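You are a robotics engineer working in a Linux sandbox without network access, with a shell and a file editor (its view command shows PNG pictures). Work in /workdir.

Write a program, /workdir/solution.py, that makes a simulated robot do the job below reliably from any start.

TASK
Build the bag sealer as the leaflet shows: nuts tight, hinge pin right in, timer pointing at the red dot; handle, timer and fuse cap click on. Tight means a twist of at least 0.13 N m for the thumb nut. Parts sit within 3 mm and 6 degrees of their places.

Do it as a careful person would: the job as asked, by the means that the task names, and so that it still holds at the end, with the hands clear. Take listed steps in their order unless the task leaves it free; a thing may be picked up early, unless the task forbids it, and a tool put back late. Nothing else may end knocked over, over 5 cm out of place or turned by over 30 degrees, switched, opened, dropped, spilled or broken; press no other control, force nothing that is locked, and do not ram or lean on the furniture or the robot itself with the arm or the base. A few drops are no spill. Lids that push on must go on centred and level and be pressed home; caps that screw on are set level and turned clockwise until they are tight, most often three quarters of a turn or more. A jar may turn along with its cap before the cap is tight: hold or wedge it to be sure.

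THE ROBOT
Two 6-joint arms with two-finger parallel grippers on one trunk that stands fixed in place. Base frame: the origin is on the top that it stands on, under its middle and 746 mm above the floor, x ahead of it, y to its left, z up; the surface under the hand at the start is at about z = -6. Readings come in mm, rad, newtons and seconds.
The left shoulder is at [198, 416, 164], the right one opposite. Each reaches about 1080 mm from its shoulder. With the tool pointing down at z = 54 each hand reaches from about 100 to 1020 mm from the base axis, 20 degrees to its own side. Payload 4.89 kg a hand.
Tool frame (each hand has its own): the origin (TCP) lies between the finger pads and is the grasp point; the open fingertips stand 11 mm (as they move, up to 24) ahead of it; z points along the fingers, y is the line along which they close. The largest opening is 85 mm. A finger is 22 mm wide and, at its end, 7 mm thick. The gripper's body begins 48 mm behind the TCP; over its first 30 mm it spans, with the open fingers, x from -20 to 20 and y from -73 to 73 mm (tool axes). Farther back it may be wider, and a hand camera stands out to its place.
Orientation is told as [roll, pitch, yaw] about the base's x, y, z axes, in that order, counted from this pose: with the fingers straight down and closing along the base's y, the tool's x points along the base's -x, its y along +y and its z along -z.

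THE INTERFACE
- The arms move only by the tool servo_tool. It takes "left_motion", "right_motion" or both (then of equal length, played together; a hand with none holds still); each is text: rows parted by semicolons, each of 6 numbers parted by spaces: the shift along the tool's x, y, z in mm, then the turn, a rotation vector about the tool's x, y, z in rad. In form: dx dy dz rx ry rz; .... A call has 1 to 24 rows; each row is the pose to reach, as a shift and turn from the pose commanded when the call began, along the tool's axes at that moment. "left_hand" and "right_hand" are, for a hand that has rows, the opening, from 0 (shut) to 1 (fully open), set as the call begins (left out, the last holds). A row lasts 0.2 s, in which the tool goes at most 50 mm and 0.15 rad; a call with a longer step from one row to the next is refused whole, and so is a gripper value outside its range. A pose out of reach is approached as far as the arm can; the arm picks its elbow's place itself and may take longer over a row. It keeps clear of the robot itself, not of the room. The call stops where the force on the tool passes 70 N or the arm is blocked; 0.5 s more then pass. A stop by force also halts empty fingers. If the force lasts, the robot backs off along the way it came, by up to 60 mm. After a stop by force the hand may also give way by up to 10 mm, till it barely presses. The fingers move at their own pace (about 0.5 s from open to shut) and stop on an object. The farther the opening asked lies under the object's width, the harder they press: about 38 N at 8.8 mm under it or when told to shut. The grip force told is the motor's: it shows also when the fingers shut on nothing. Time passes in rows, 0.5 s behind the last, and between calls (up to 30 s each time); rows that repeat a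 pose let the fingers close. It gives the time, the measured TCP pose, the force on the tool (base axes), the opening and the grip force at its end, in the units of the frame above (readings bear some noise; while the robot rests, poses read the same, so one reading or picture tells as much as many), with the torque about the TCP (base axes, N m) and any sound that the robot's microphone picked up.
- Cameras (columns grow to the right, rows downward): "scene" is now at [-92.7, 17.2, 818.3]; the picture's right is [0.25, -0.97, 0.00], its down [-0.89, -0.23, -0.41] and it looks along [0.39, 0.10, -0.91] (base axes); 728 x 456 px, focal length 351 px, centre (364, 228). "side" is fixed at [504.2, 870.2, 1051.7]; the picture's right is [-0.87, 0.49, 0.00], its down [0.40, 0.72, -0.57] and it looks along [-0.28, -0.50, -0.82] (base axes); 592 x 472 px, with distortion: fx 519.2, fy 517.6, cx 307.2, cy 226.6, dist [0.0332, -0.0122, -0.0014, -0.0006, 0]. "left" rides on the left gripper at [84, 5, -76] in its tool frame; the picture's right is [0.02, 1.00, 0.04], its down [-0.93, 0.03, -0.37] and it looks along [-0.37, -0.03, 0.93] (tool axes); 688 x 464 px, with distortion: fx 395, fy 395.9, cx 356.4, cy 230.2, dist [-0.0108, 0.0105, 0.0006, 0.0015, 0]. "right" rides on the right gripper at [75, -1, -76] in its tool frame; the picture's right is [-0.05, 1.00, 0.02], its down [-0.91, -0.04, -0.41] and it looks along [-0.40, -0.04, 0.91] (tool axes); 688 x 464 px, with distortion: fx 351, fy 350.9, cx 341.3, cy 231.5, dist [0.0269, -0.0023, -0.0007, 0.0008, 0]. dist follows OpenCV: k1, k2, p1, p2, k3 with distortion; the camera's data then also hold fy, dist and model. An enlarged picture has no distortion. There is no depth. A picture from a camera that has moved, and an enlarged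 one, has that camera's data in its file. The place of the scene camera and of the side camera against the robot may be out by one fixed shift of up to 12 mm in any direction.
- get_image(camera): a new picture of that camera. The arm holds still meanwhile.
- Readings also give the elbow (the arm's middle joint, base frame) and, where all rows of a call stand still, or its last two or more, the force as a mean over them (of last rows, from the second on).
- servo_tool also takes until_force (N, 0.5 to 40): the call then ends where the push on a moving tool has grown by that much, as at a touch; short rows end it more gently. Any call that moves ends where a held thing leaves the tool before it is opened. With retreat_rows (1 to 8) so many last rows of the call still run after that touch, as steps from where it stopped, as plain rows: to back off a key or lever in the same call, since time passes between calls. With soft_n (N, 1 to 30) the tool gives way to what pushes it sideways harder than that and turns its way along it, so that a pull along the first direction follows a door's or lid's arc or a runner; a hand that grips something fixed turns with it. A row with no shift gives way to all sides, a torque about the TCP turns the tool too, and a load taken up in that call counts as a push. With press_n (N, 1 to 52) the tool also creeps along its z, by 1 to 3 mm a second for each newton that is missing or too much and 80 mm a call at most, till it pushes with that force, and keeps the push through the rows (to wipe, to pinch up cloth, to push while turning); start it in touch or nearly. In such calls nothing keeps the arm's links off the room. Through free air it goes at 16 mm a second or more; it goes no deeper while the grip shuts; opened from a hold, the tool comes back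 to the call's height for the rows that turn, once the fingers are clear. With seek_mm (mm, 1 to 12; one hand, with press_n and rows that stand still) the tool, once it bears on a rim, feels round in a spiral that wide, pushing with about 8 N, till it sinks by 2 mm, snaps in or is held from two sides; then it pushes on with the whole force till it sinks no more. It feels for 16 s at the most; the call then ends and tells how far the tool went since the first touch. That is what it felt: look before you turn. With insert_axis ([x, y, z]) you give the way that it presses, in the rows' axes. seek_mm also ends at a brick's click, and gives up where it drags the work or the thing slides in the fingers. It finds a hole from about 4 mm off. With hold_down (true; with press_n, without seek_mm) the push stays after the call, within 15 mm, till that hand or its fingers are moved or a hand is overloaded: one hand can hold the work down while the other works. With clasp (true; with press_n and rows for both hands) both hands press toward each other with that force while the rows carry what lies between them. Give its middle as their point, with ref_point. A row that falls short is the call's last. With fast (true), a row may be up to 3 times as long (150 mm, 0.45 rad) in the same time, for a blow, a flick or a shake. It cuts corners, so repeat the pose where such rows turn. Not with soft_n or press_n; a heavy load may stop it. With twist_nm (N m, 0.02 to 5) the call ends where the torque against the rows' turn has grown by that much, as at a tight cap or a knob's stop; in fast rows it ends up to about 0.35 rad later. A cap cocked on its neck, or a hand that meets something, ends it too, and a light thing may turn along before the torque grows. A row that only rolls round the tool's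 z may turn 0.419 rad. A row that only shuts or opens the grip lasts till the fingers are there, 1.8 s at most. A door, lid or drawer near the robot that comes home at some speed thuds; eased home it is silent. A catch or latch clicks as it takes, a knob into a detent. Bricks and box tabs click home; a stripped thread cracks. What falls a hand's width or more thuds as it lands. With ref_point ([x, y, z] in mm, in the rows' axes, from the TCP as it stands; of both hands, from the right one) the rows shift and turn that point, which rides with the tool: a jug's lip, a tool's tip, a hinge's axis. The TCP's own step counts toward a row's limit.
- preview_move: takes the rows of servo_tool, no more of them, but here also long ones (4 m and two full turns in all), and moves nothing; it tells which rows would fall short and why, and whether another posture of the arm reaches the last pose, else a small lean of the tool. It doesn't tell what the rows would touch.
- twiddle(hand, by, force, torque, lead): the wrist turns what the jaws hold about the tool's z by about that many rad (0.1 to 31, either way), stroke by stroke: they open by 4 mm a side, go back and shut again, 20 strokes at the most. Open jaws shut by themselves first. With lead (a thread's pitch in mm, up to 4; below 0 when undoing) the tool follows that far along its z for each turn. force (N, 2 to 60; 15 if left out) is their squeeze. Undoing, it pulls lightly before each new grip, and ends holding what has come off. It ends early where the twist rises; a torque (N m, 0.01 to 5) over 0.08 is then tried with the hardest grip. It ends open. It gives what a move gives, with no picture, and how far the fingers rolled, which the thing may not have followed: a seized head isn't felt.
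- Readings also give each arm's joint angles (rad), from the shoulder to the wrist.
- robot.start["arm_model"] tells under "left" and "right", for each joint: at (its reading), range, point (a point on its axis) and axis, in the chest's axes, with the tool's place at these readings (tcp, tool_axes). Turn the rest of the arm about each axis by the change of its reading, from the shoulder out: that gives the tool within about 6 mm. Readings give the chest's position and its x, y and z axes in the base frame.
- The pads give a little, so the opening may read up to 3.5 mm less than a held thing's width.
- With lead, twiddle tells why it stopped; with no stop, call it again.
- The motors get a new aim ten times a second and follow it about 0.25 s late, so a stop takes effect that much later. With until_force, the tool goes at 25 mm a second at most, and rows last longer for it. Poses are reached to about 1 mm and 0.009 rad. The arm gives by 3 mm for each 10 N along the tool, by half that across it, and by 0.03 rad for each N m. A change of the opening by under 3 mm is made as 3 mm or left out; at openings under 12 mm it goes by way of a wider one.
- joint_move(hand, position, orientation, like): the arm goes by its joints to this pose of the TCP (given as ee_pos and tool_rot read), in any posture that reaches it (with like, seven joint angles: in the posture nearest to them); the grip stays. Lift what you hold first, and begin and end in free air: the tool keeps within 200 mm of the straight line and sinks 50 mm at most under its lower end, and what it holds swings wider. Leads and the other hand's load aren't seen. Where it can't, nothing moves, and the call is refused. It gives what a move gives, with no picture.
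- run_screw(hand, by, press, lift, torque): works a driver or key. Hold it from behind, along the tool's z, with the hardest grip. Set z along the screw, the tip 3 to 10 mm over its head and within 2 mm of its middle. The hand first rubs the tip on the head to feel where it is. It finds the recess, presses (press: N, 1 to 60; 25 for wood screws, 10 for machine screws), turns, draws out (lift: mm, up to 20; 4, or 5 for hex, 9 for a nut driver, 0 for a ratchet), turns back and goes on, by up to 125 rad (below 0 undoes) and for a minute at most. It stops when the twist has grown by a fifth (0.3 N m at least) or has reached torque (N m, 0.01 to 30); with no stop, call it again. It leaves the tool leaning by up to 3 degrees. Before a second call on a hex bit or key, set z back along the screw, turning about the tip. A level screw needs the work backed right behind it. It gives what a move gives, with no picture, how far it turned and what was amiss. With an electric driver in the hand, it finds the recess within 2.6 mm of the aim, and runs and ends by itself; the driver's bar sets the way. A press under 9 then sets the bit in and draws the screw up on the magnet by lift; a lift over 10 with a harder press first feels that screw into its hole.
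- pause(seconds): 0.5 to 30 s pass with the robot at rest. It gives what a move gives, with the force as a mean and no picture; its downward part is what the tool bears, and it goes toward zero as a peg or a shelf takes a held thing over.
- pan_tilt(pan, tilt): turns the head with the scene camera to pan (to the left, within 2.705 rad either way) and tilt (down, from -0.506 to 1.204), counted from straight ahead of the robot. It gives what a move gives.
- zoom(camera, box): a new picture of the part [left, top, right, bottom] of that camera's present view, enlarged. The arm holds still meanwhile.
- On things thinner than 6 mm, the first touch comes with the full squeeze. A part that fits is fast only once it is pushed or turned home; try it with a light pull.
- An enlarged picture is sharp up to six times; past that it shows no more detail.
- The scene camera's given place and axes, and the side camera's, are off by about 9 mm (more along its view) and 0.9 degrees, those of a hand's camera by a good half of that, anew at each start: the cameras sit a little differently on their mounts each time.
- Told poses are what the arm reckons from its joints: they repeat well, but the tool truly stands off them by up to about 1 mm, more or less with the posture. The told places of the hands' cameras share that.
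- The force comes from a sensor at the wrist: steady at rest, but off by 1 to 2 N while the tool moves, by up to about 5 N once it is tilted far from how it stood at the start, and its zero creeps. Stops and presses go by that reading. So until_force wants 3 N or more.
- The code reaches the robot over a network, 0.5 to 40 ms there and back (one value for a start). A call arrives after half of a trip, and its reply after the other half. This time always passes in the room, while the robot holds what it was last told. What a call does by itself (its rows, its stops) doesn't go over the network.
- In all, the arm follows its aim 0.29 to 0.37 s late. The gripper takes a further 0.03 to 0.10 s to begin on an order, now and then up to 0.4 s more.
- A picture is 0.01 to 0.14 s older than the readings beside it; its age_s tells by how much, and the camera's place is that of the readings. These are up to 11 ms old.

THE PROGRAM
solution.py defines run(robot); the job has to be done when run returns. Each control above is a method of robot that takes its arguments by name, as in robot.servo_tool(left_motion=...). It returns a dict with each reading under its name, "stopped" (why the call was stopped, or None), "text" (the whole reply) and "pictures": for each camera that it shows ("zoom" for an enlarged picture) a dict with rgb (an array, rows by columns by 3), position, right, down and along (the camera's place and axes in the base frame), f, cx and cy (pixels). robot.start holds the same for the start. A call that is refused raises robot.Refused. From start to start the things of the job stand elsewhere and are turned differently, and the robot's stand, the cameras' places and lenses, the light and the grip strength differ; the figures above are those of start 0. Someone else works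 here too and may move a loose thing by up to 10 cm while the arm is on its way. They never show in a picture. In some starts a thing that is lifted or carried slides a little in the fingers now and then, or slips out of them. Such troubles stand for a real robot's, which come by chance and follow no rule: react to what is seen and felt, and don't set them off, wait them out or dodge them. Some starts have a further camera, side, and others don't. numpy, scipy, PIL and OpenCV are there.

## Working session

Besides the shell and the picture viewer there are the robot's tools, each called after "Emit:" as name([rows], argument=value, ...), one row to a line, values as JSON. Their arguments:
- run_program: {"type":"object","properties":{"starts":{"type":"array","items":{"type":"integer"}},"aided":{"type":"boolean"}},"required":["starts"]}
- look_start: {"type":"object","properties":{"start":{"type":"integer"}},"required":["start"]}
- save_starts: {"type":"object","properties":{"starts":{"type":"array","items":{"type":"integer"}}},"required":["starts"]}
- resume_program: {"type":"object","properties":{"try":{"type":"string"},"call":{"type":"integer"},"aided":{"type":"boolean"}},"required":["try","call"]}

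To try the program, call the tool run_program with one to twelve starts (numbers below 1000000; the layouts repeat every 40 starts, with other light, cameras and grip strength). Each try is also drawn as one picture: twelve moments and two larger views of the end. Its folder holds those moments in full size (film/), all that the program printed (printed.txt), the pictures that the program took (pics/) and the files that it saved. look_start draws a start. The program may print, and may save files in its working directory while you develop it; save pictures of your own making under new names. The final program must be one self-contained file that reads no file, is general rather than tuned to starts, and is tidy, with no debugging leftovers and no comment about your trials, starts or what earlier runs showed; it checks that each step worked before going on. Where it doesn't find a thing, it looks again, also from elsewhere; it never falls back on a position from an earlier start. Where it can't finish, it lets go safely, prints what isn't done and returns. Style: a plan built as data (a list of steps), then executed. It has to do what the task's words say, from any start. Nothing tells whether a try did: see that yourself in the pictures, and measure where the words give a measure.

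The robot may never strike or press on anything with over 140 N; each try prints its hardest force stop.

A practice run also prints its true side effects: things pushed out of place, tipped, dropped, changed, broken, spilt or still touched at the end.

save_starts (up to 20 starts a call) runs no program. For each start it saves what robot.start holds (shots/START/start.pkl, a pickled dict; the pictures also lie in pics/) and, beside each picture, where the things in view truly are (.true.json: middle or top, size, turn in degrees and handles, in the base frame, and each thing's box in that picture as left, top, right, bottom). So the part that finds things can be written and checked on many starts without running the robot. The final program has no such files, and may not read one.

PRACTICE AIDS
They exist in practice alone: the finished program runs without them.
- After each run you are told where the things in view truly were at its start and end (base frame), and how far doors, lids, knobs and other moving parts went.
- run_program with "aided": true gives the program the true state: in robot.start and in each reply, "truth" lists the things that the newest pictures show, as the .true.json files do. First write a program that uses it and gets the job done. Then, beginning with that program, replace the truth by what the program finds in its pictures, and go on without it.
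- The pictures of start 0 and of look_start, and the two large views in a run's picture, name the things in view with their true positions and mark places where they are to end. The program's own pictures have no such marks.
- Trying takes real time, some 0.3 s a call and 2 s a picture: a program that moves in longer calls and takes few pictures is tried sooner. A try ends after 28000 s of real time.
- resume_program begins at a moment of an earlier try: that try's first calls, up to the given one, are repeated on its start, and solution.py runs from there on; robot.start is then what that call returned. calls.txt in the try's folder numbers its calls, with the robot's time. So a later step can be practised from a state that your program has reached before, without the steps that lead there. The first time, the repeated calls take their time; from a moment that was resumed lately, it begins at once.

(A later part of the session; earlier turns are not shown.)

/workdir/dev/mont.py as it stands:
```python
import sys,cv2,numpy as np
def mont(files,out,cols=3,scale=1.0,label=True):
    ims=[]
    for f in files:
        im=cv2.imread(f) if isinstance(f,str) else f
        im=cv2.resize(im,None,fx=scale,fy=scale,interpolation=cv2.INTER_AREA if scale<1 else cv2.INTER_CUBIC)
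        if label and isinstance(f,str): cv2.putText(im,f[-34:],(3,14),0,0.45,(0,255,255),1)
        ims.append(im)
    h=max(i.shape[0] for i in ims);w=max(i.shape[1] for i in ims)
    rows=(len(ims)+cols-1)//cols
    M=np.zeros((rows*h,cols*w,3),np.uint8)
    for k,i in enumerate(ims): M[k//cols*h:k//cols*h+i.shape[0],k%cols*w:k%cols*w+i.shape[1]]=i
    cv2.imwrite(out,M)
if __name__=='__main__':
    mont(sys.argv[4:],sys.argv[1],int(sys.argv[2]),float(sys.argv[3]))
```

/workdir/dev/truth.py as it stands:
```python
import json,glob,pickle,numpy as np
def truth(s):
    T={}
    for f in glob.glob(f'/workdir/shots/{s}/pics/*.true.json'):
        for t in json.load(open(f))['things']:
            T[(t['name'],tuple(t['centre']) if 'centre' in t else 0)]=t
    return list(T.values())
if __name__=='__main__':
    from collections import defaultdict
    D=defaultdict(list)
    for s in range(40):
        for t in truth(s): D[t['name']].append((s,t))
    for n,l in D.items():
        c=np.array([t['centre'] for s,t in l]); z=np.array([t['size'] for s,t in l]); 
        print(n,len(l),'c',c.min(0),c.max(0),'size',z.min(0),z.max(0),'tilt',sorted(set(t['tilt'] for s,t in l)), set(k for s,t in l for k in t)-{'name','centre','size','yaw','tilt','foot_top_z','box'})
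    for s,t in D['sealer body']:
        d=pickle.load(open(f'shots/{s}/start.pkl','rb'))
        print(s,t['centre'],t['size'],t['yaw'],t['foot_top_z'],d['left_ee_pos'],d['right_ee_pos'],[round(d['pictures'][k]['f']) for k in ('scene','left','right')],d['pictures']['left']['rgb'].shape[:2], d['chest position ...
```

```bash
cd /workdir; cat > dev/t2.py <<'E'
from truth import *
for s in range(40):
    T=truth(s)
    tz=[t for t in T if t['name']=='sealer body'][0]['foot_top_z'][0]
    print(s,'tz',tz,[ (t['name'],t['centre'],t['yaw'],t['tilt'],t['foot_top_z'][0]-tz) for t in T if (t['tilt']>2 and t['name']!='hinge pin')], 'ontable:',[t['name'] for t in T if t['foot_top_z'][0]-tz<4 and t['name'] not in('sealer body','leaflet')])
E
cd dev; python3 t2.py
cat > t3.py <<'E'
from truth import *
import cv2
from mont import mont
ims=[]
for s in range(40):
    im=np.full((330,560,3),255,np.uint8)
    P=lambda x,y:(int(280-y*0.4),int(300-x*0.4))
    for y in (420,-420): cv2.circle(im,P(60,y),30,(0,0,0),1)
    for t in truth(s):
        c=t['centre'];z=t['size'];a=np.radians(t['yaw'])
        R=np.array([[np.cos(a),-np.sin(a)],[np.sin(a),np.cos(a)]])
        pts=[P(*(c[:2]+R@np.array([i*z[0]/2,j*z[1]/2]))) for i,j in((1,1),(1,-1),(-1,-1),(-1,1))]
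        col={'thumb nut':(0,0,0),'fuse cap':(0,0,255),'timer knob':(0,200,0),'hinge pin':(0,200,255),'ceramic fuse':(255,0,255)}.get(t['name'],(200,80,0))
        cv2.polylines(im,[np.array(pts)],True,col,1)
        if z[0]>100: cv2.circle(im,P(*(c[:2]+R@[z[0]/2,0])),3,(0,0,255),-1)
    cv2.putText(im,str(s),(5,20),0,0.7,(0,0,0),2); cv2.rectangle(im,(0,0),(559,329),(0,0,0))
    ims.append(im)
mont(ims[:20],'/tmp/m.png',4,0.9);mont(ims[20:],'/tmp/m2.png',4,0.9)
E
python3 t3.py
```

```text
0 tz -6.0 [] ontable: []
1 tz -3.0 [('fuse cap', [446.0, 261.0, 8.0], -13.0, 89, -2.0)] ontable: ['thumb nut', 'fuse cap']
2 tz -4.0 [('pressure arm', [255.0, -625.0, 6.0], 170.0, 98, -2.0)] ontable: ['pressure arm', 'thumb nut', 'arm handle']
3 tz -3.0 [] ontable: ['thumb nut', 'thumb nut', 'fuse cap']
4 tz -5.0 [] ontable: ['thumb nut']
5 tz 0.0 [('thumb nut', [211.0, 467.0, 9.0], -122.0, 37, -3.0)] ontable: ['thumb nut', 'timer knob']
6 tz -9.0 [('thumb nut', [243.0, 340.0, -1.0], 12.0, 90, -3.0), ('timer knob', [136.0, 304.0, 4.0], 115.0, 26, -1.0), ('arm handle', [514.0, 369.0, 7.0], 16.0, 180, 0.0)] ontable: ['thumb nut', 'fuse cap', 'timer knob', 'arm handle']
7 tz 0.0 [] ontable: ['thumb nut']
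8 tz -1.0 [('fuse cap', [199.0, 415.0, 9.0], -91.0, 90, -4.0)] ontable: ['fuse cap']
9 tz -4.0 [] ontable: ['thumb nut']
10 tz -5.0 [('pressure arm', [371.0, -519.0, 11.0], 37.0, 94, 0.0)] ontable: ['pressure arm', 'small parts board']
11 tz -1.0 [('insulating bar', [319.0, -150.0, 18.0], 172.0, 4, 8.0), ('pressure arm', [383.0, -385.0, 13.0], -28.0, 93, -1.0)] ontable: ['pressure arm']
12 tz -4.0 [('pressure arm', [411.0, -517.0, 10.0], -142.0, 94, -1.0)] ontable: ['pressure arm', 'thumb nut', 'thumb nut', 'fuse cap', 'timer knob']
13 tz -7.0 [('pressure arm', [294.0, -446.0, 8.0], -159.0, 95, -1.0)] ontable: ['pressure arm', 'small parts board']
14 tz -3.0 [('thumb nut', [184.0, 295.0, 3.0], -169.0, 180, 0.0)] ontable: ['thumb nut']
15 tz -6.0 [] ontable: ['thumb nut', 'fuse cap', 'arm handle']
16 tz -2.0 [] ontable: ['thumb nut', 'thumb nut']
17 tz 0.0 [] ontable: ['pressure arm']
18 tz 0.0 [('pressure arm', [437.0, -546.0, 9.0], -169.0, 90, 0.0)] ontable: ['pressure arm', 'fuse cap']
19 tz -3.0 [('thumb nut', [265.0, 398.0, 7.0], -84.0, 30, -1.0)] ontable: ['thumb nut']
20 tz -3.0 [] ontable: ['thumb nut', 'thumb nut', 'thumb nut', 'timer knob']
21 tz -7.0 [] ontable: ['arm board']
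22 tz -9.0 [] ontable: ['fuse cap']
23 tz -5.0 [] ontable: ['thumb nut']
24 tz -5.0 [] ontable: ['arm handle']
25 tz -9.0 [] ontable: ['thumb nut']
26 tz -10.0 [] ontable: ['thumb nut', 'thumb nut']
27 tz -4.0 [] ontable: ['fuse cap']
28 tz -8.0 [('fuse cap', [221.0, 394.0, 1.0], -107.0, 90, -5.0)] ontable: ['thumb nut', 'fuse cap', 'timer knob']
29 tz 0.0 [] ontable: ['timer knob']
30 tz 0.0 [] ontable: ['thumb nut', 'arm handle']
31 tz -5.0 [] ontable: ['thumb nut', 'timer knob', 'arm handle']
32 tz -1.0 [] ontable: ['thumb nut', 'thumb nut', 'thumb nut']
33 tz -3.0 [] ontable: ['pressure arm', 'fuse cap']
34 tz -2.0 [] ontable: []
35 tz -8.0 [('pressure arm', [303.0, -546.0, 2.0], -165.0, 90, 0.0)] ontable: ['pressure arm', 'thumb nut', 'arm handle']
36 tz -2.0 [] ontable: ['pressure arm', 'thumb nut', 'thumb nut']
37 tz -7.0 [] ontable: ['thumb nut', 'timer knob']
38 tz -4.0 [] ontable: ['timer knob']
39 tz -2.0 [('fuse cap', [472.0, 141.0, 8.0], -75.0, 90, -3.0)] ontable: ['thumb nut', 'fuse cap', 'timer knob', 'arm handle']
```

View /tmp/m.png

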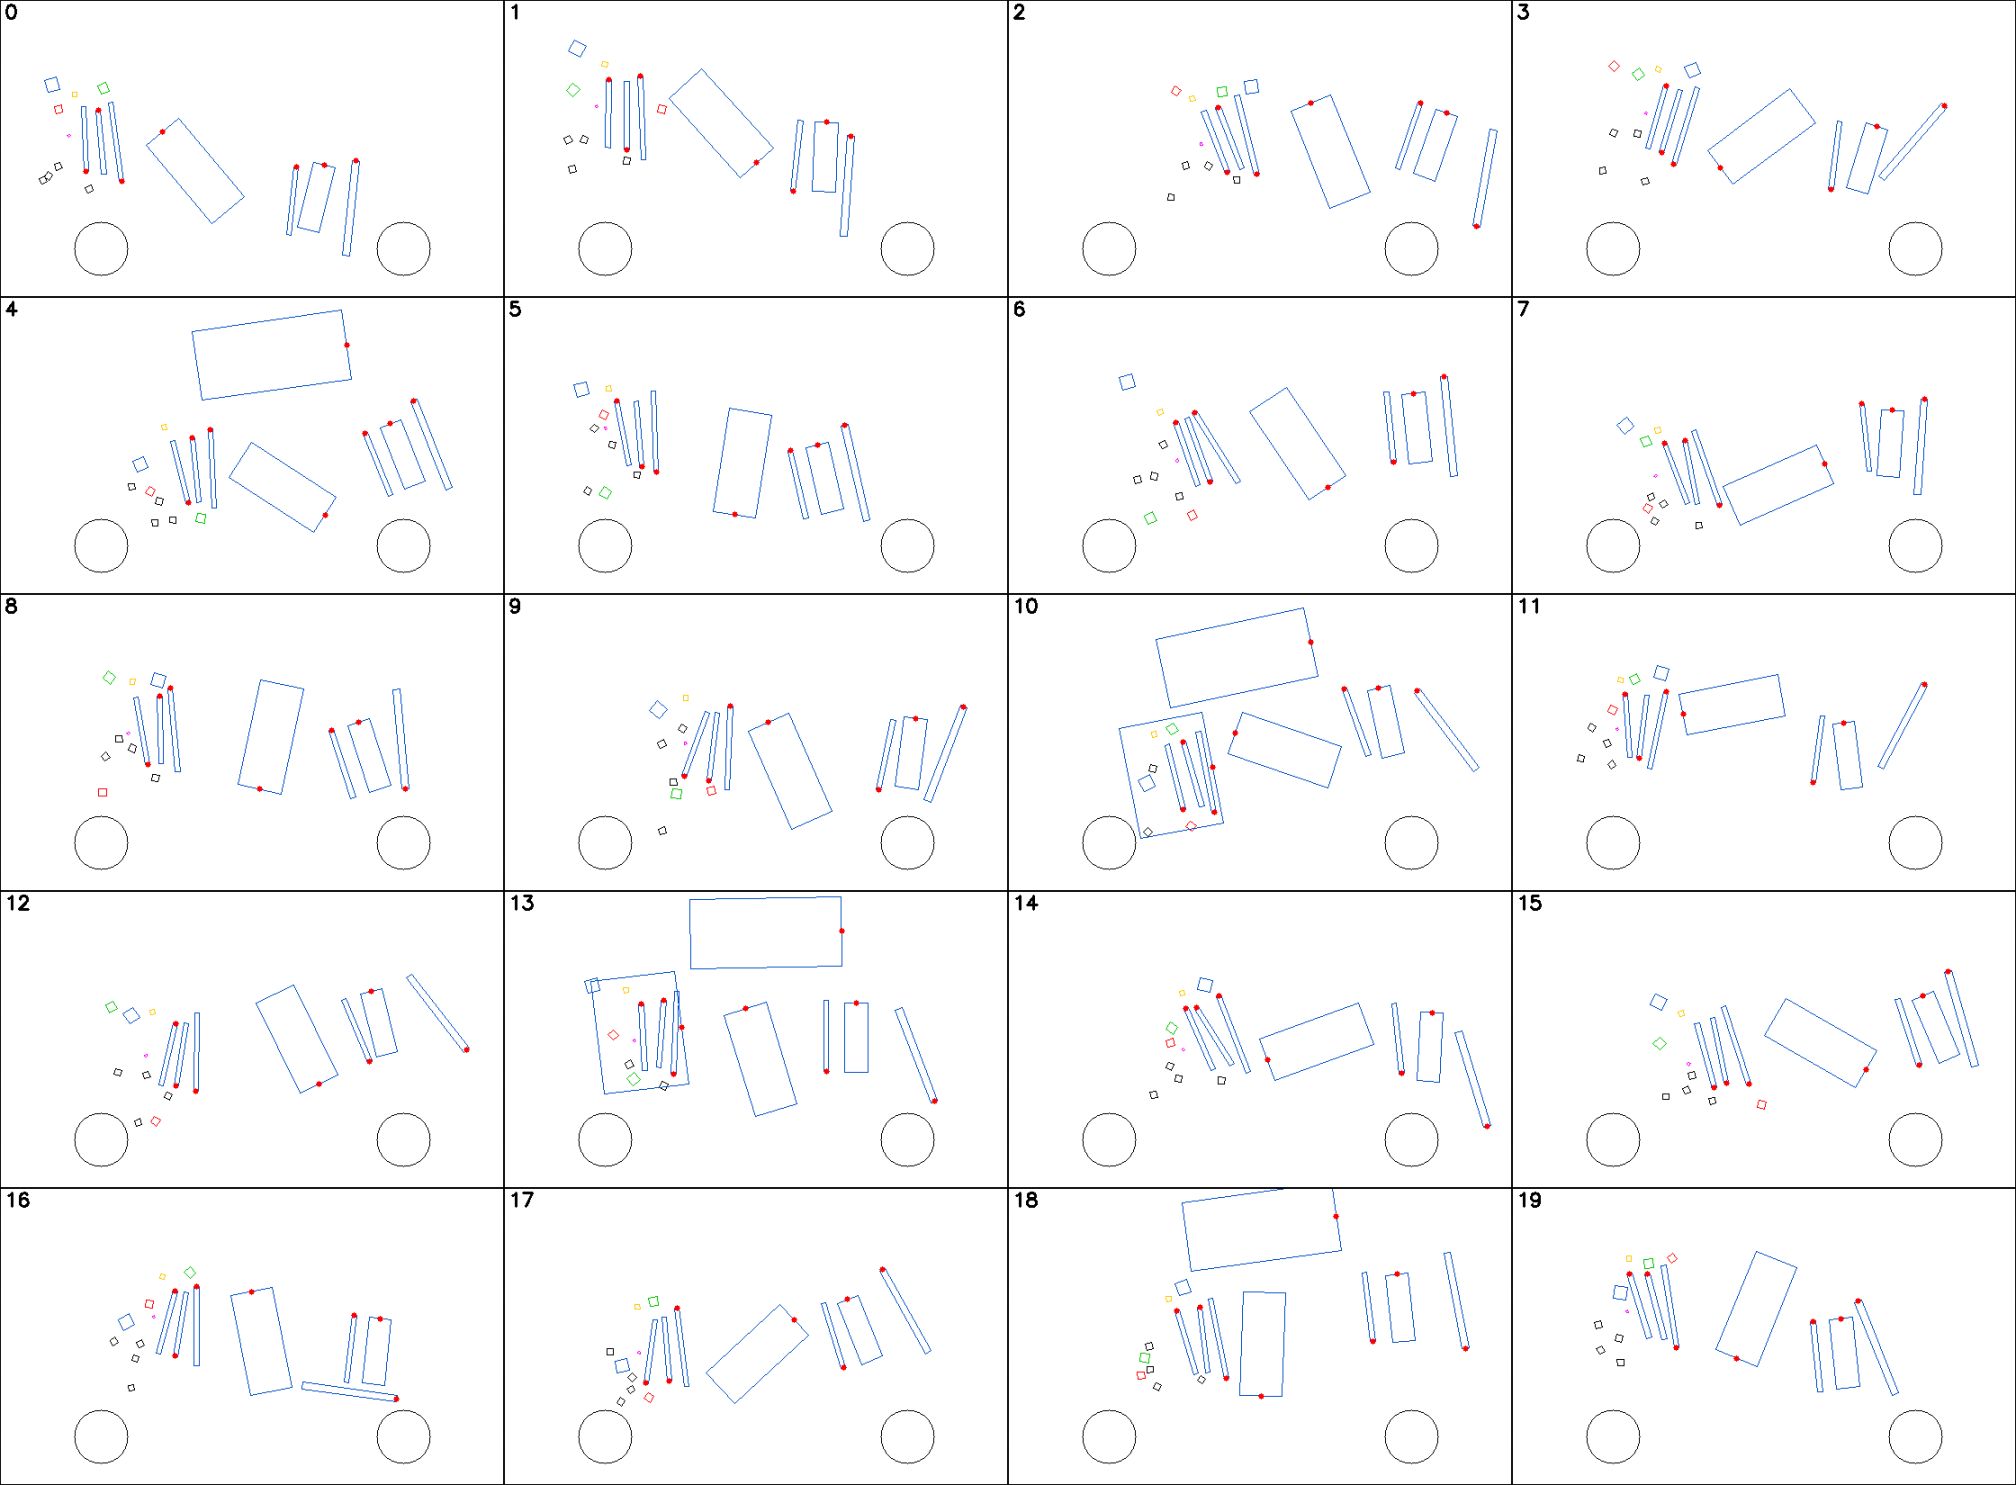

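```bash
cd /workdir; cat > dev/lib0.py <<'E'
import numpy as np, cv2, time, pickle
from scipy.spatial.transform import Rotation as Rot
R0=np.diag([-1.,1,-1])
def rpy(r,p,y): return Rot.from_euler('xyz',[r,p,y]).as_matrix()@R0
class B:
    def __init__(s,robot): s.r=robot; s.last=robot.start
    def call(s,name,**k):
        t=time.time()
        o=getattr(s.r,name)(**k)
        if 'left_ee_pos' in o: s.last=o
        print(name,{a:b for a,b in k.items() if 'motion' not in a},'->',o.get('stopped'),list(o.get('pictures',{})),round(time.time()-t,2),o.get('time_s'))
        return o
    def pose(s,h): return np.array(s.last[h+'_ee_pos']),rpy(*s.last[h+'_tool_rot'])
    def rows(s,h,p,R,step=45,ang=0.14):
        p0,Rc=s.pose(h); d=Rc.T@(np.array(p)-p0); w=Rot.from_matrix(Rc.T@R).as_rotvec()
        n=max(1,int(np.ceil(max(np.linalg.norm(d)/step,np.linalg.norm(w)/ang))))
        return [np.r_[d,w]*(i+1)/n for i in range(n)]
    def move(s,h,p,R,step=45,ang=0.14,hand=None,**k):
        while True:
            rows=s.rows(h,p,R,step,ang)
            kk=dict(k); kk[h+'_motion']=';'.join(' '.join('%.4f'%v for v in r) for r in rows[:24])
            if hand is not None: kk[h+'_hand']=hand
            o=s.call('servo_tool',**kk)
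            if len(rows)<=24 or o['stopped']: return o
E
cat dev/lib0.py > solution.py; cat >> solution.py <<'E'
def run(robot):
    b=B(robot)
    print(dir(robot))
    o=b.move('right',[300,-20,330],rpy(0,-0.5,0)); print(o['text'])
    o=b.call('get_image',camera='right'); print(o['text'], o.keys())
    o=b.call('zoom',camera='right',box=[172,0,516,232]); print(o['text'], {a:(v if a!='rgb' else v.shape) for a,v in o['pictures']['zoom'].items()})
    o=b.move('right',[200,-200,200],rpy(0,0.4,0))
    o=b.call('get_image',camera='right')
    o=b.call('get_image',camera='scene')
    o=b.call('zoom',camera='scene',box=[320,10,540,195])
    for bx in ([330,25,450,100],[410,45,530,120],[325,85,445,160],[400,115,520,190]):
        o=b.call('zoom',camera='scene',box=bx)
    o=b.move('right',[300,150,220],rpy(0,0.4,0))
    o=b.call('get_image',camera='right')
    o=b.move('right',[400,450,220],rpy(0,0.4,0));print(o['text'])
    o=b.call('get_image',camera='right')
E
```

```text
(no output)
```

Emit:
run_program(starts=[0])

```text
start 0: the program ran to its end; ended at 8 s after 15 calls; force stops 0; side effects: none; picture: runs/003_start0/film.png
truly, at the start (base frame, mm): sealer body middle [275.0, 157.0, 42.0], turned 40.0 degrees; insulating bar middle [192.0, -113.0, 15.0], turned -6.0 degrees; heating strip middle [356.0, 377.0, 12.0], turned -172.0 degrees; non-stick cover middle [201.0, -178.0, 12.0], turned -14.0 degrees; clamp strip middle [364.0, 464.0, 12.0], turned -178.0 degrees; clamp strip middle [355.0, 419.0, 12.0], turned 5.0 degrees; ceramic fuse middle [373.0, 509.0, 17.0], turned -130.0 degrees; pressure arm middle [171.0, -275.0, 25.0], turned -6.0 degrees; hinge pin middle [487.0, 493.0, 9.0], turned -91.0 degrees; thumb nut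 middle [225.0, 452.0, 8.0], turned 21.0 degrees; thumb nut middle [261.0, 565.0, 8.0], turned -123.0 degrees; thumb nut middle [288.0, 538.0, 8.0], turned -158.0 degrees; thumb nut middle [249.0, 580.0, 8.0], turned 26.0 degrees; fuse cap middle [446.0, 537.0, 13.0], turned -167.0 degrees; timer knob middle [504.0, 413.0, 11.0], turned -68.0 degrees; arm handle middle [514.0, 555.0, 17.0], turned 16.0 degrees
truly, at the end (base frame, mm): sealer body middle [275.0, 157.0, 42.0], turned 40.0 degrees; insulating bar middle [192.0, -113.0, 15.0], turned -6.0 degrees; heating strip middle [356.0, 377.0, 12.0], turned -172.0 degrees; non-stick cover middle [201.0, -178.0, 12.0], turned -14.0 degrees; clamp strip middle [364.0, 464.0, 12.0], turned -178.0 degrees; clamp strip middle [355.0, 419.0, 12.0], turned 5.0 degrees; ceramic fuse middle [373.0, 509.0, 17.0], turned -130.0 degrees; pressure arm middle [171.0, -275.0, 25.0], turned -6.0 degrees; hinge pin middle [487.0, 493.0, 9.0], turned -91.0 degrees; thumb nut middle [225.0, 452.0, 8.0], turned 21.0 degrees; thumb nut middle [261.0, 565.0, 8.0], turned -123.0 degrees; thumb nut middle [288.0, 538.0, 8.0], turned -158.0 degrees; thumb nut middle [249.0, 580.0, 8.0], turned 26.0 degrees; fuse cap middle [446.0, 537.0, 13.0], turned -167.0 degrees; timer knob middle [504.0, 413.0, 11.0], turned -68.0 degrees; arm handle middle [514.0, 555.0, 17.0], turned 16.0 degrees
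hest axes: [[1.0, 0.0, 0.0], [0.0, 1.0, 0.0], [0.0, 0.0, 1.0]]
head pan, tilt: [0.25, 1.154]
stops so far: 1
stopped in row 4 (right hand): the arm was blocked; the commanded pose is now the measured one
get_image {'camera': 'right'} -> None ['right'] 0.57 None
taken dict_keys(['stopped', 'text', 'taken', 'pictures'])
zoom {'camera': 'right', 'box': [172, 0, 516, 232]} -> None ['zoom'] 0.46 None
2.00 times; it has an f, cx and cy of its own {'position': array([206.8,  -7.4, 364.8]), 'right': array([0.0612, 0.9981, 0.0012]), 'down': array([ 0.6334, -0.0398,  0.7728]), 'along': array([ 0.7714, -0.0466, -0.6347]), 'f': 702.2, 'cx': 339.0, 'cy': 457.4, 'age_s': 0.039, 'rgb': (459, 688, 3)}
servo_tool {} -> stopped in row 3 (right hand): the arm was blocked (forearm on something outside); the commanded pose is now the measured one [] 0.79 3.6
get_image {'camera': 'right'} -> None ['right'] 0.52 None
get_image {'camera': 'scene'} -> None ['scene'] 0.37 None
zoom {'camera': 'scene', 'box': [320, 10, 540, 195]} -> None ['zoom'] 0.36 None
zoom {'camera': 'scene', 'box': [330, 25, 450, 100]} -> None ['zoom'] 0.37 None
zoom {'camera': 'scene', 'box': [410, 45, 530, 120]} -> None ['zoom'] 0.32 None
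zoom {'camera': 'scene', 'box': [325, 85, 445, 160]} -> None ['zoom'] 0.34 None
zoom {'camera': 'scene', 'box': [400, 115, 520, 190]} -> None ['zoom'] 0.39 None
servo_tool {} -> None [] 1.42 5.8
get_image {'camera': 'right'} -> None ['right'] 0.53 None
servo_tool {} -> None [] 1.5 7.8
time_s: 7.8
left_ee_pos: [207.6, 918.2, 260.4]
left_tool_rot: [0.0, 0.0, 0.0]
left_contact_force: [0.1, 0.4, -0.2]
left_ft_torque: [-0.06, 0.02, 0.0]
left_finger_gap: 85.2
left_grip_force: 0.0
left_joint angles: [-1.545, 0.045, 0.0, 1.745, 1.792, 1.571, -1.545]
left_elbow: [67.9, 438.9, 589.0]
right_ee_pos: [366.8, 348.9, 219.7]
right_tool_rot: [0.002, 0.394, -0.002]
right_contact_force: [0.1, -0.5, 0.4]
right_ft_torque: [0.07, 0.03, -0.01]
right_finger_gap: 85.2
right_grip_force: 0.0
right_joint angles: [0.935, 1.161, 0.0, 0.063, 0.983, 1.253, 0.899]
right_elbow: [286.0, -101.8, 334.0]
right hand out of reach, approached as far as the arm can: row 6 (row 6: joint 3 at its end (1 is at the shoulder); short by 27.0 mm and 0.0 rad)
right joints allow a turn about the tool's z of: [2.094, -3.84]
chest position: [-0.0, -0.0, 164.0]
chest axes: [[1.0, 0.0, 0.0], [0.0, 1.0, 0.0], [0.0, 0.0, 1.0]]
head pan, tilt: [0.25, 1.154]
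stops so far: 2
get_image {'camera': 'right'} -> None ['right'] 0.69 None
```

```bash
cd /workdir; ls runs/003_start0 runs/003_start0/*/; head -50 runs/003_start0/printed.txt; cat runs/003_start0/calls.txt | cut -c1-200
```

```text
runs/003_start0:
calls.txt
film
film.png
pics
printed.txt
solution.py

runs/003_start0/film/:
00_0s.png
01_0s.png
02_0s.png
03_4s.png
04_4s.png
05_4s.png
06_4s.png
07_4s.png
08_4s.png
09_8s.png
10_8s.png
11_8s.png

runs/003_start0/pics/:
000_left.json
000_left.png
000_right.json
000_right.png
000_scene.json
000_scene.png
000_side.json
000_side.png
002_right.json
002_right.png
003_zoom.json
003_zoom.png
005_right.json
005_right.png
006_scene.json
006_scene.png
007_zoom.json
007_zoom.png
008_zoom.json
008_zoom.png
009_zoom.json
009_zoom.png
010_zoom.json
010_zoom.png
011_zoom.json
011_zoom.png
013_right.json
013_right.png
015_right.json
015_right.png
['Refused', '__class__', '__copy__', '__deepcopy__', '__delattr__', '__dict__', '__dir__', '__doc__', '__eq__', '__firstlineno__', '__format__', '__ge__', '__getattr__', '__getattribute__', '__getstate__', '__gt__', '__hash__', '__init__', '__init_subclass__', '__le__', '__lt__', '__module__', '__ne__', '__new__', '__reduce__', '__reduce_ex__', '__repr__', '__setattr__', '__sizeof__', '__static_attributes__', '__str__', '__subclasshook__', '__weakref__', '_answer', '_n', 'start']
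servo_tool {} -> stopped in row 4 (right hand): the arm was blocked; the commanded pose is now the measured one [] 1.87 2.5
time_s: 2.5
left_ee_pos: [207.6, 918.2, 260.4]
left_tool_rot: [0.0, 0.0, 0.0]
left_contact_force: [-0.3, 0.0, -0.3]
left_ft_torque: [0.0, -0.03, 0.0]
left_finger_gap: 85.2
left_grip_force: 0.1
left_joint angles: [-1.543, 0.045, 0.0, 1.745, 1.792, 1.571, -1.545]
left_elbow: [67.9, 438.9, 589.0]
right_ee_pos: [308.4, -6.8, 330.0]
right_tool_rot: [-0.002, -0.466, 0.0]
right_contact_force: [0.5, 0.3, -0.6]
right_ft_torque: [-0.05, -0.05, -0.02]
right_finger_gap: 85.2
right_grip_force: 0.1
right_joint angles: [0.934, -0.157, 0.0, 1.897, 2.028, 1.941, 0.88]
right_elbow: [14.8, -469.0, 583.9]
right joints allow a turn about the tool's z of: [2.094, -3.84]
the right forearm leant on something, up to 51 N
chest position: [-0.0, -0.0, 164.0]
chest axes: [[1.0, 0.0, 0.0], [0.0, 1.0, 0.0], [0.0, 0.0, 1.0]]
head pan, tilt: [0.25, 1.154]
stops so far: 1
stopped in row 4 (right hand): the arm was blocked; the commanded pose is now the measured one
get_image {'camera': 'right'} -> None ['right'] 0.57 None
taken dict_keys(['stopped', 'text', 'taken', 'pictures'])
zoom {'camera': 'right', 'box': [172, 0, 516, 232]} -> None ['zoom'] 0.46 None
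2.00 times; it has an f, cx and cy of its own {'position': array([206.8,  -7.4, 364.8]), 'right': array([0.0612, 0.9981, 0.0012]), 'down': array([ 0.6334, -0.0398,  0.7728]), 'along': array([ 0.7714, -0.0466, -0.6347]), 'f': 702.2, 'cx': 339.0, 'cy': 457.4, 'age_s': 0.039, 'rgb': (459, 688, 3)}
servo_tool {} -> stopped in row 3 (right hand): the arm was blocked (forearm on something outside); the commanded pose is now the measured one [] 0.79 3.6
get_image {'camera': 'right'} -> None ['right'] 0.52 None
get_image {'camera': 'scene'} -> None ['scene'] 0.37 None
zoom {'camera': 'scene', 'box': [320, 10, 540, 195]} -> None ['zoom'] 0.36 None
zoom {'camera': 'scene', 'box': [330, 25, 450, 100]} -> None ['zoom'] 0.37 None
zoom {'camera': 'scene', 'box': [410, 45, 530, 120]} -> None ['zoom'] 0.32 None
zoom {'camera': 'scene', 'box': [325, 85, 445, 160]} -> None ['zoom'] 0.34 None
zoom {'camera': 'scene', 'box': [400, 115, 520, 190]} -> None ['zoom'] 0.39 None
servo_tool {} -> None [] 1.42 5.8
get_image {'camera': 'right'} -> None ['right'] 0.53 None
servo_tool {} -> None [] 1.5 7.8
time_s: 7.8
left_ee_pos: [207.6, 918.2, 260.4]
left_tool_rot: [0.0, 0.0, 0.0]
left_contact_force: [0.1, 0.4, -0.2]
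left_ft_torque: [-0.06, 0.02, 0.0]
left_finger_gap: 85.2
left_grip_force: 0.0
left_joint angles: [-1.545, 0.045, 0.0, 1.745, 1.792, 1.571, -1.545]
left_elbow: [67.9, 438.9, 589.0]
1 2.5 s servo_tool
2 2.5 s get_image
3 2.6 s zoom
4 3.6 s servo_tool
5 3.6 s get_image
6 3.6 s get_image
7 3.7 s zoom
8 3.7 s zoom
9 3.8 s zoom
10 3.8 s zoom
11 3.8 s zoom
12 5.8 s servo_tool
13 5.8 s get_image
14 7.8 s servo_tool
15 7.8 s get_image
```

View /workdir/runs/003_start0/film.png

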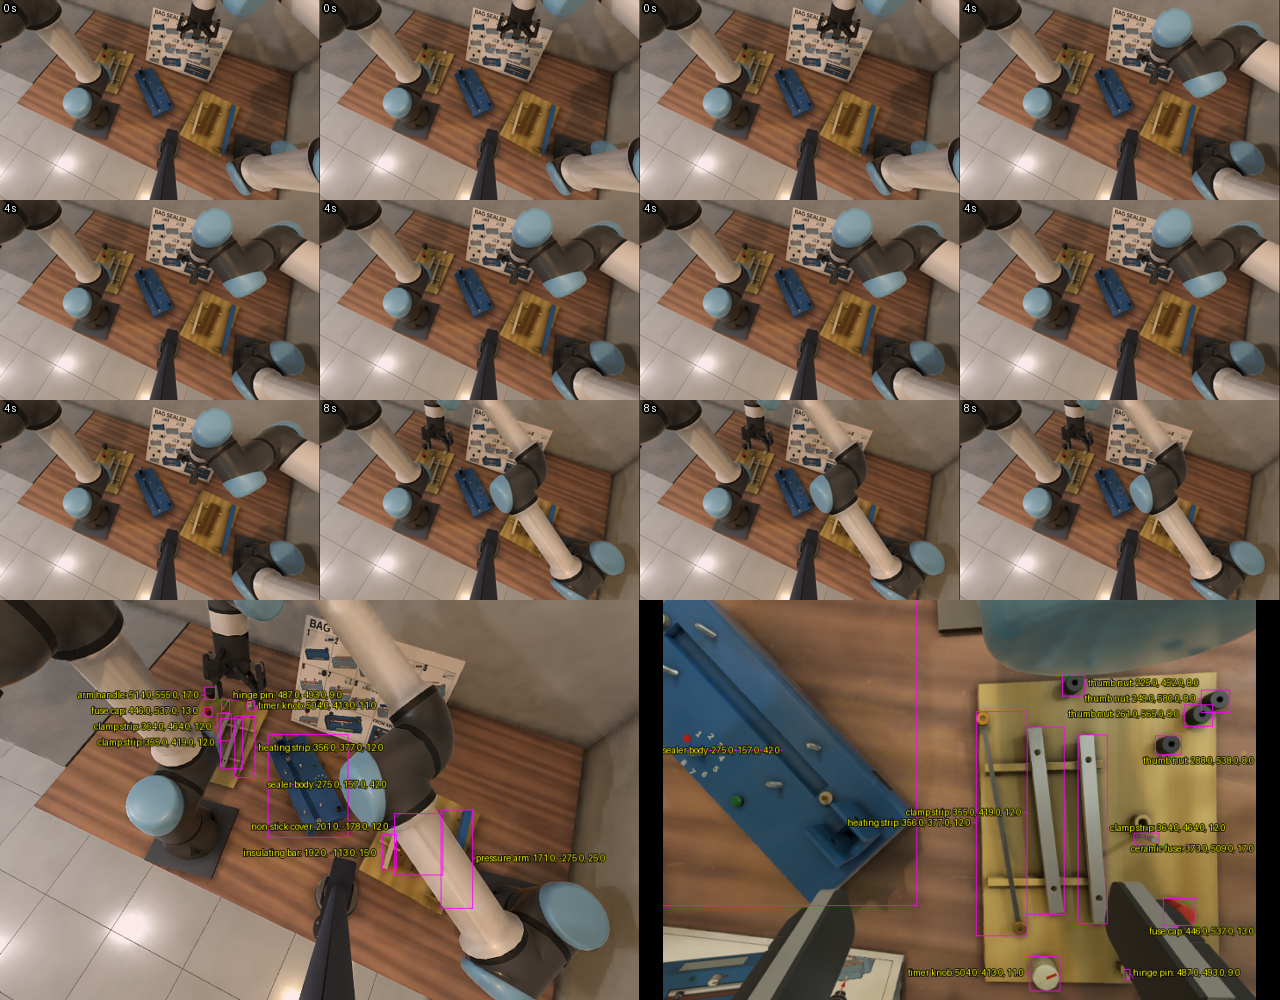

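```bash
cd /workdir; python3 dev/mont.py /tmp/m.png 2 1.3 runs/003_start0/pics/0{08,09,10,11}_zoom.png; python3 -c "
import cv2
im=cv2.imread('runs/003_start0/pics/002_right.png');cv2.imwrite('/tmp/m2.png',cv2.resize(im[::-1,::-1],None,fx=2.2,fy=2.2,interpolation=cv2.INTER_CUBIC))"
```

```text
(no output)
```

View /tmp/m.png

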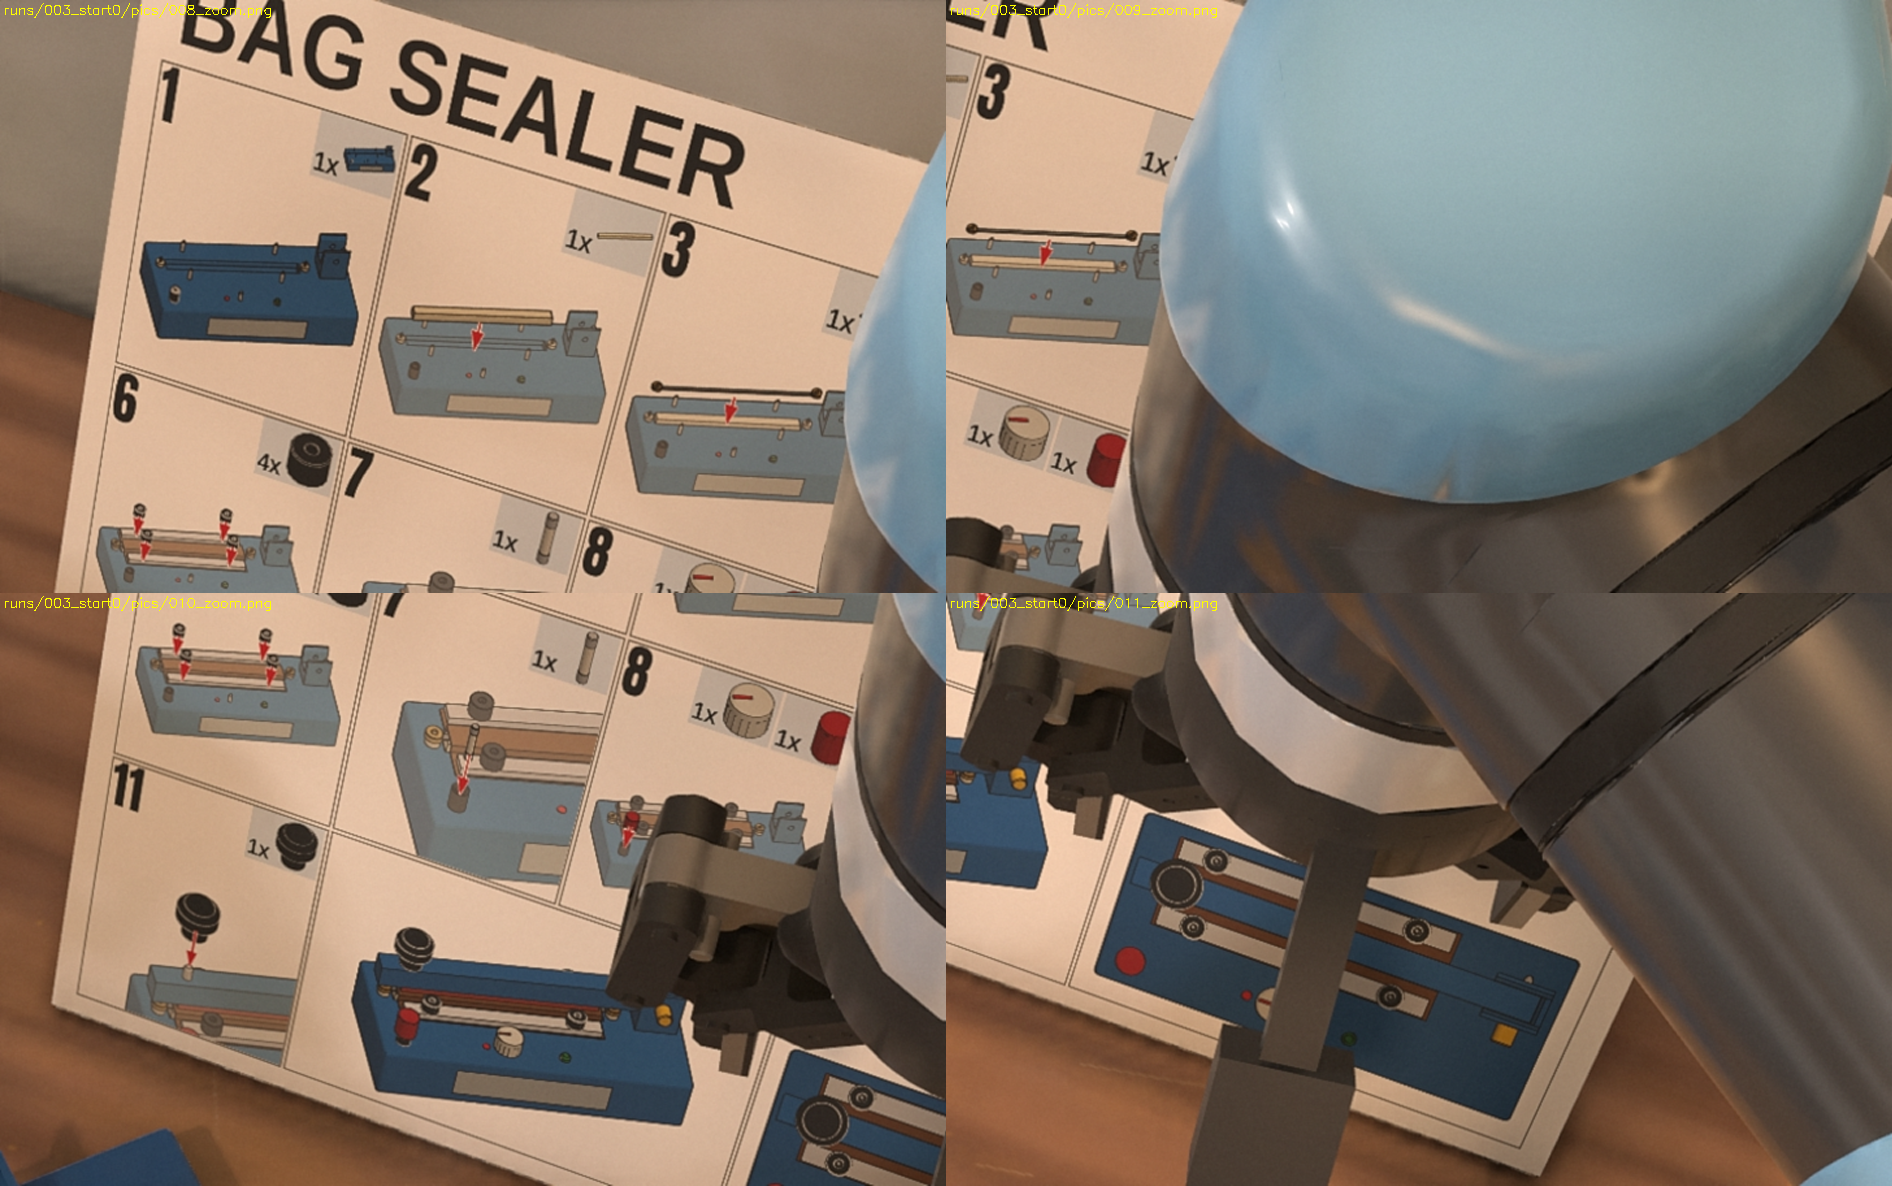

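View /tmp/m2.png

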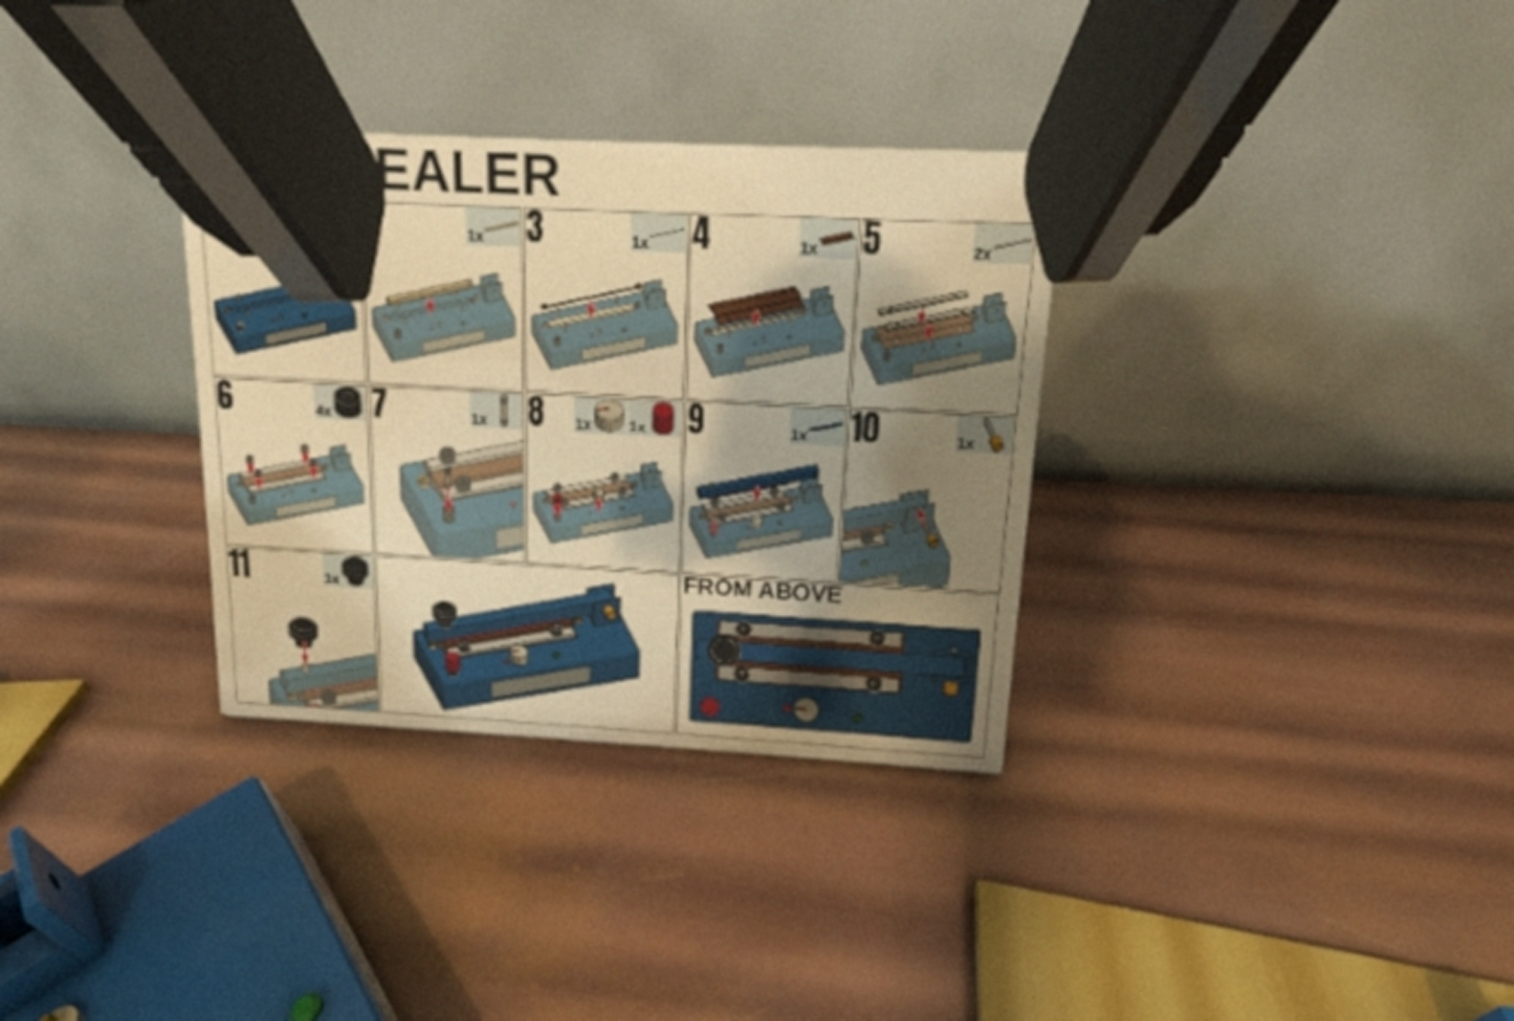

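```bash
cd /workdir; cat >> dev/lib0.py <<'E'
    def camtool(s,h):
        st=s.r.start; c=st['pictures'][h]; p=np.array(st[h+'_ee_pos']); R=rpy(*st[h+'_tool_rot'])
        return R.T@(c['position']-p), R.T@np.c_[c['right'],c['down'],c['along']], c
    def lookat(s,h,X,dist,yaw,pitch):
        t,Rc,c=s.camtool(h); R=rpy(0,pitch,yaw)
        p=np.array(X)-dist*(R@Rc[:,2])-R@t
        return s.move(h,p,R)
    def zoomat(s,h,X,size):
        t,Rc,c=s.camtool(h); p,R=s.pose(h)
        v=(R@Rc).T@(np.array(X)-p-R@t); u=c['cx']+c['f']*v[0]/v[2]; w=c['cy']+c['f']*v[1]/v[2]
        a=max(58,min(343,size*c['f']/v[2]/2)); bb=a*464/688
        u=np.clip(u,a,688-a); w=np.clip(w,bb,464-bb)
        return s.call('zoom',camera=h,box=[int(u-a),int(w-bb),int(u+a),int(w+bb)])
E
cat dev/lib0.py > solution.py; cat >> solution.py <<'E'
def run(robot):
    b=B(robot)
    T={t['name']:t for t in robot.start['truth']}
    print(robot.start['truth'])
    body=T['sealer body']; c=np.array(body['centre']); a=np.radians(body['yaw'])
    ex=np.array([np.cos(a),np.sin(a),0]); ey=np.array([-np.sin(a),np.cos(a),0])
    b.move('right',[480,-400,330],rpy(0,0,0))
    for yaw,pitch,dist in ((a-np.pi*1.5,0.38,260),(a-np.pi*1.5,-0.5,260),(a-np.pi,-0.3,300)):
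        b.lookat('left',c,dist,yaw,pitch)
        b.call('get_image',camera='left')
        for x in (-100,0,100):
            b.zoomat('left',c+x*ex+[0,0,10],130)
    b.call('get_image',camera='side');b.call('get_image',camera='scene')
    for yaw,pitch,dist in ((-0.5,0.38,260),(-1.5,-0.5,260)):
        b.lookat('left',T['clamp strip']['centre'],dist,yaw,pitch)
        b.call('get_image',camera='left')
        for n in ('ceramic fuse','hinge pin','thumb nut','fuse cap','timer knob','arm handle'):
            if n in T: b.zoomat('left',T[n]['centre'],70)
        h=T['heating strip'];ah=np.radians(h['yaw'])
        b.zoomat('left',h['centre']+85*np.array([np.cos(ah),np.sin(ah),0]),100)
        b.zoomat('left',h['centre']-85*np.array([np.cos(ah),np.sin(ah),0]),100)
    b.move('left',[480,400,330],rpy(0,0,0))
    for yaw,pitch,dist in ((0.5,0.38,280),(1.5,-0.5,280),(-1.2,-0.6,260)):
        b.lookat('right',T['non-stick cover']['centre'],dist,yaw,pitch)
        b.call('get_image',camera='right')
        for n in ('pressure arm','non-stick cover'):
            h=T[n];ah=np.radians(h['yaw'])
            b.zoomat('right',h['centre']+85*np.array([np.cos(ah),np.sin(ah),0]),130)
            b.zoomat('right',h['centre']-85*np.array([np.cos(ah),np.sin(ah),0]),130)
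    b.lookat('right',c,260,a-np.pi/2,-0.6)
    b.call('get_image',camera='right')
    for x in (-100,0,100):
        b.zoomat('right',c+x*ex+[0,0,10],130)
    b.call('get_image',camera='side');b.call('get_image',camera='scene')
E
```

```text
(no output)
```

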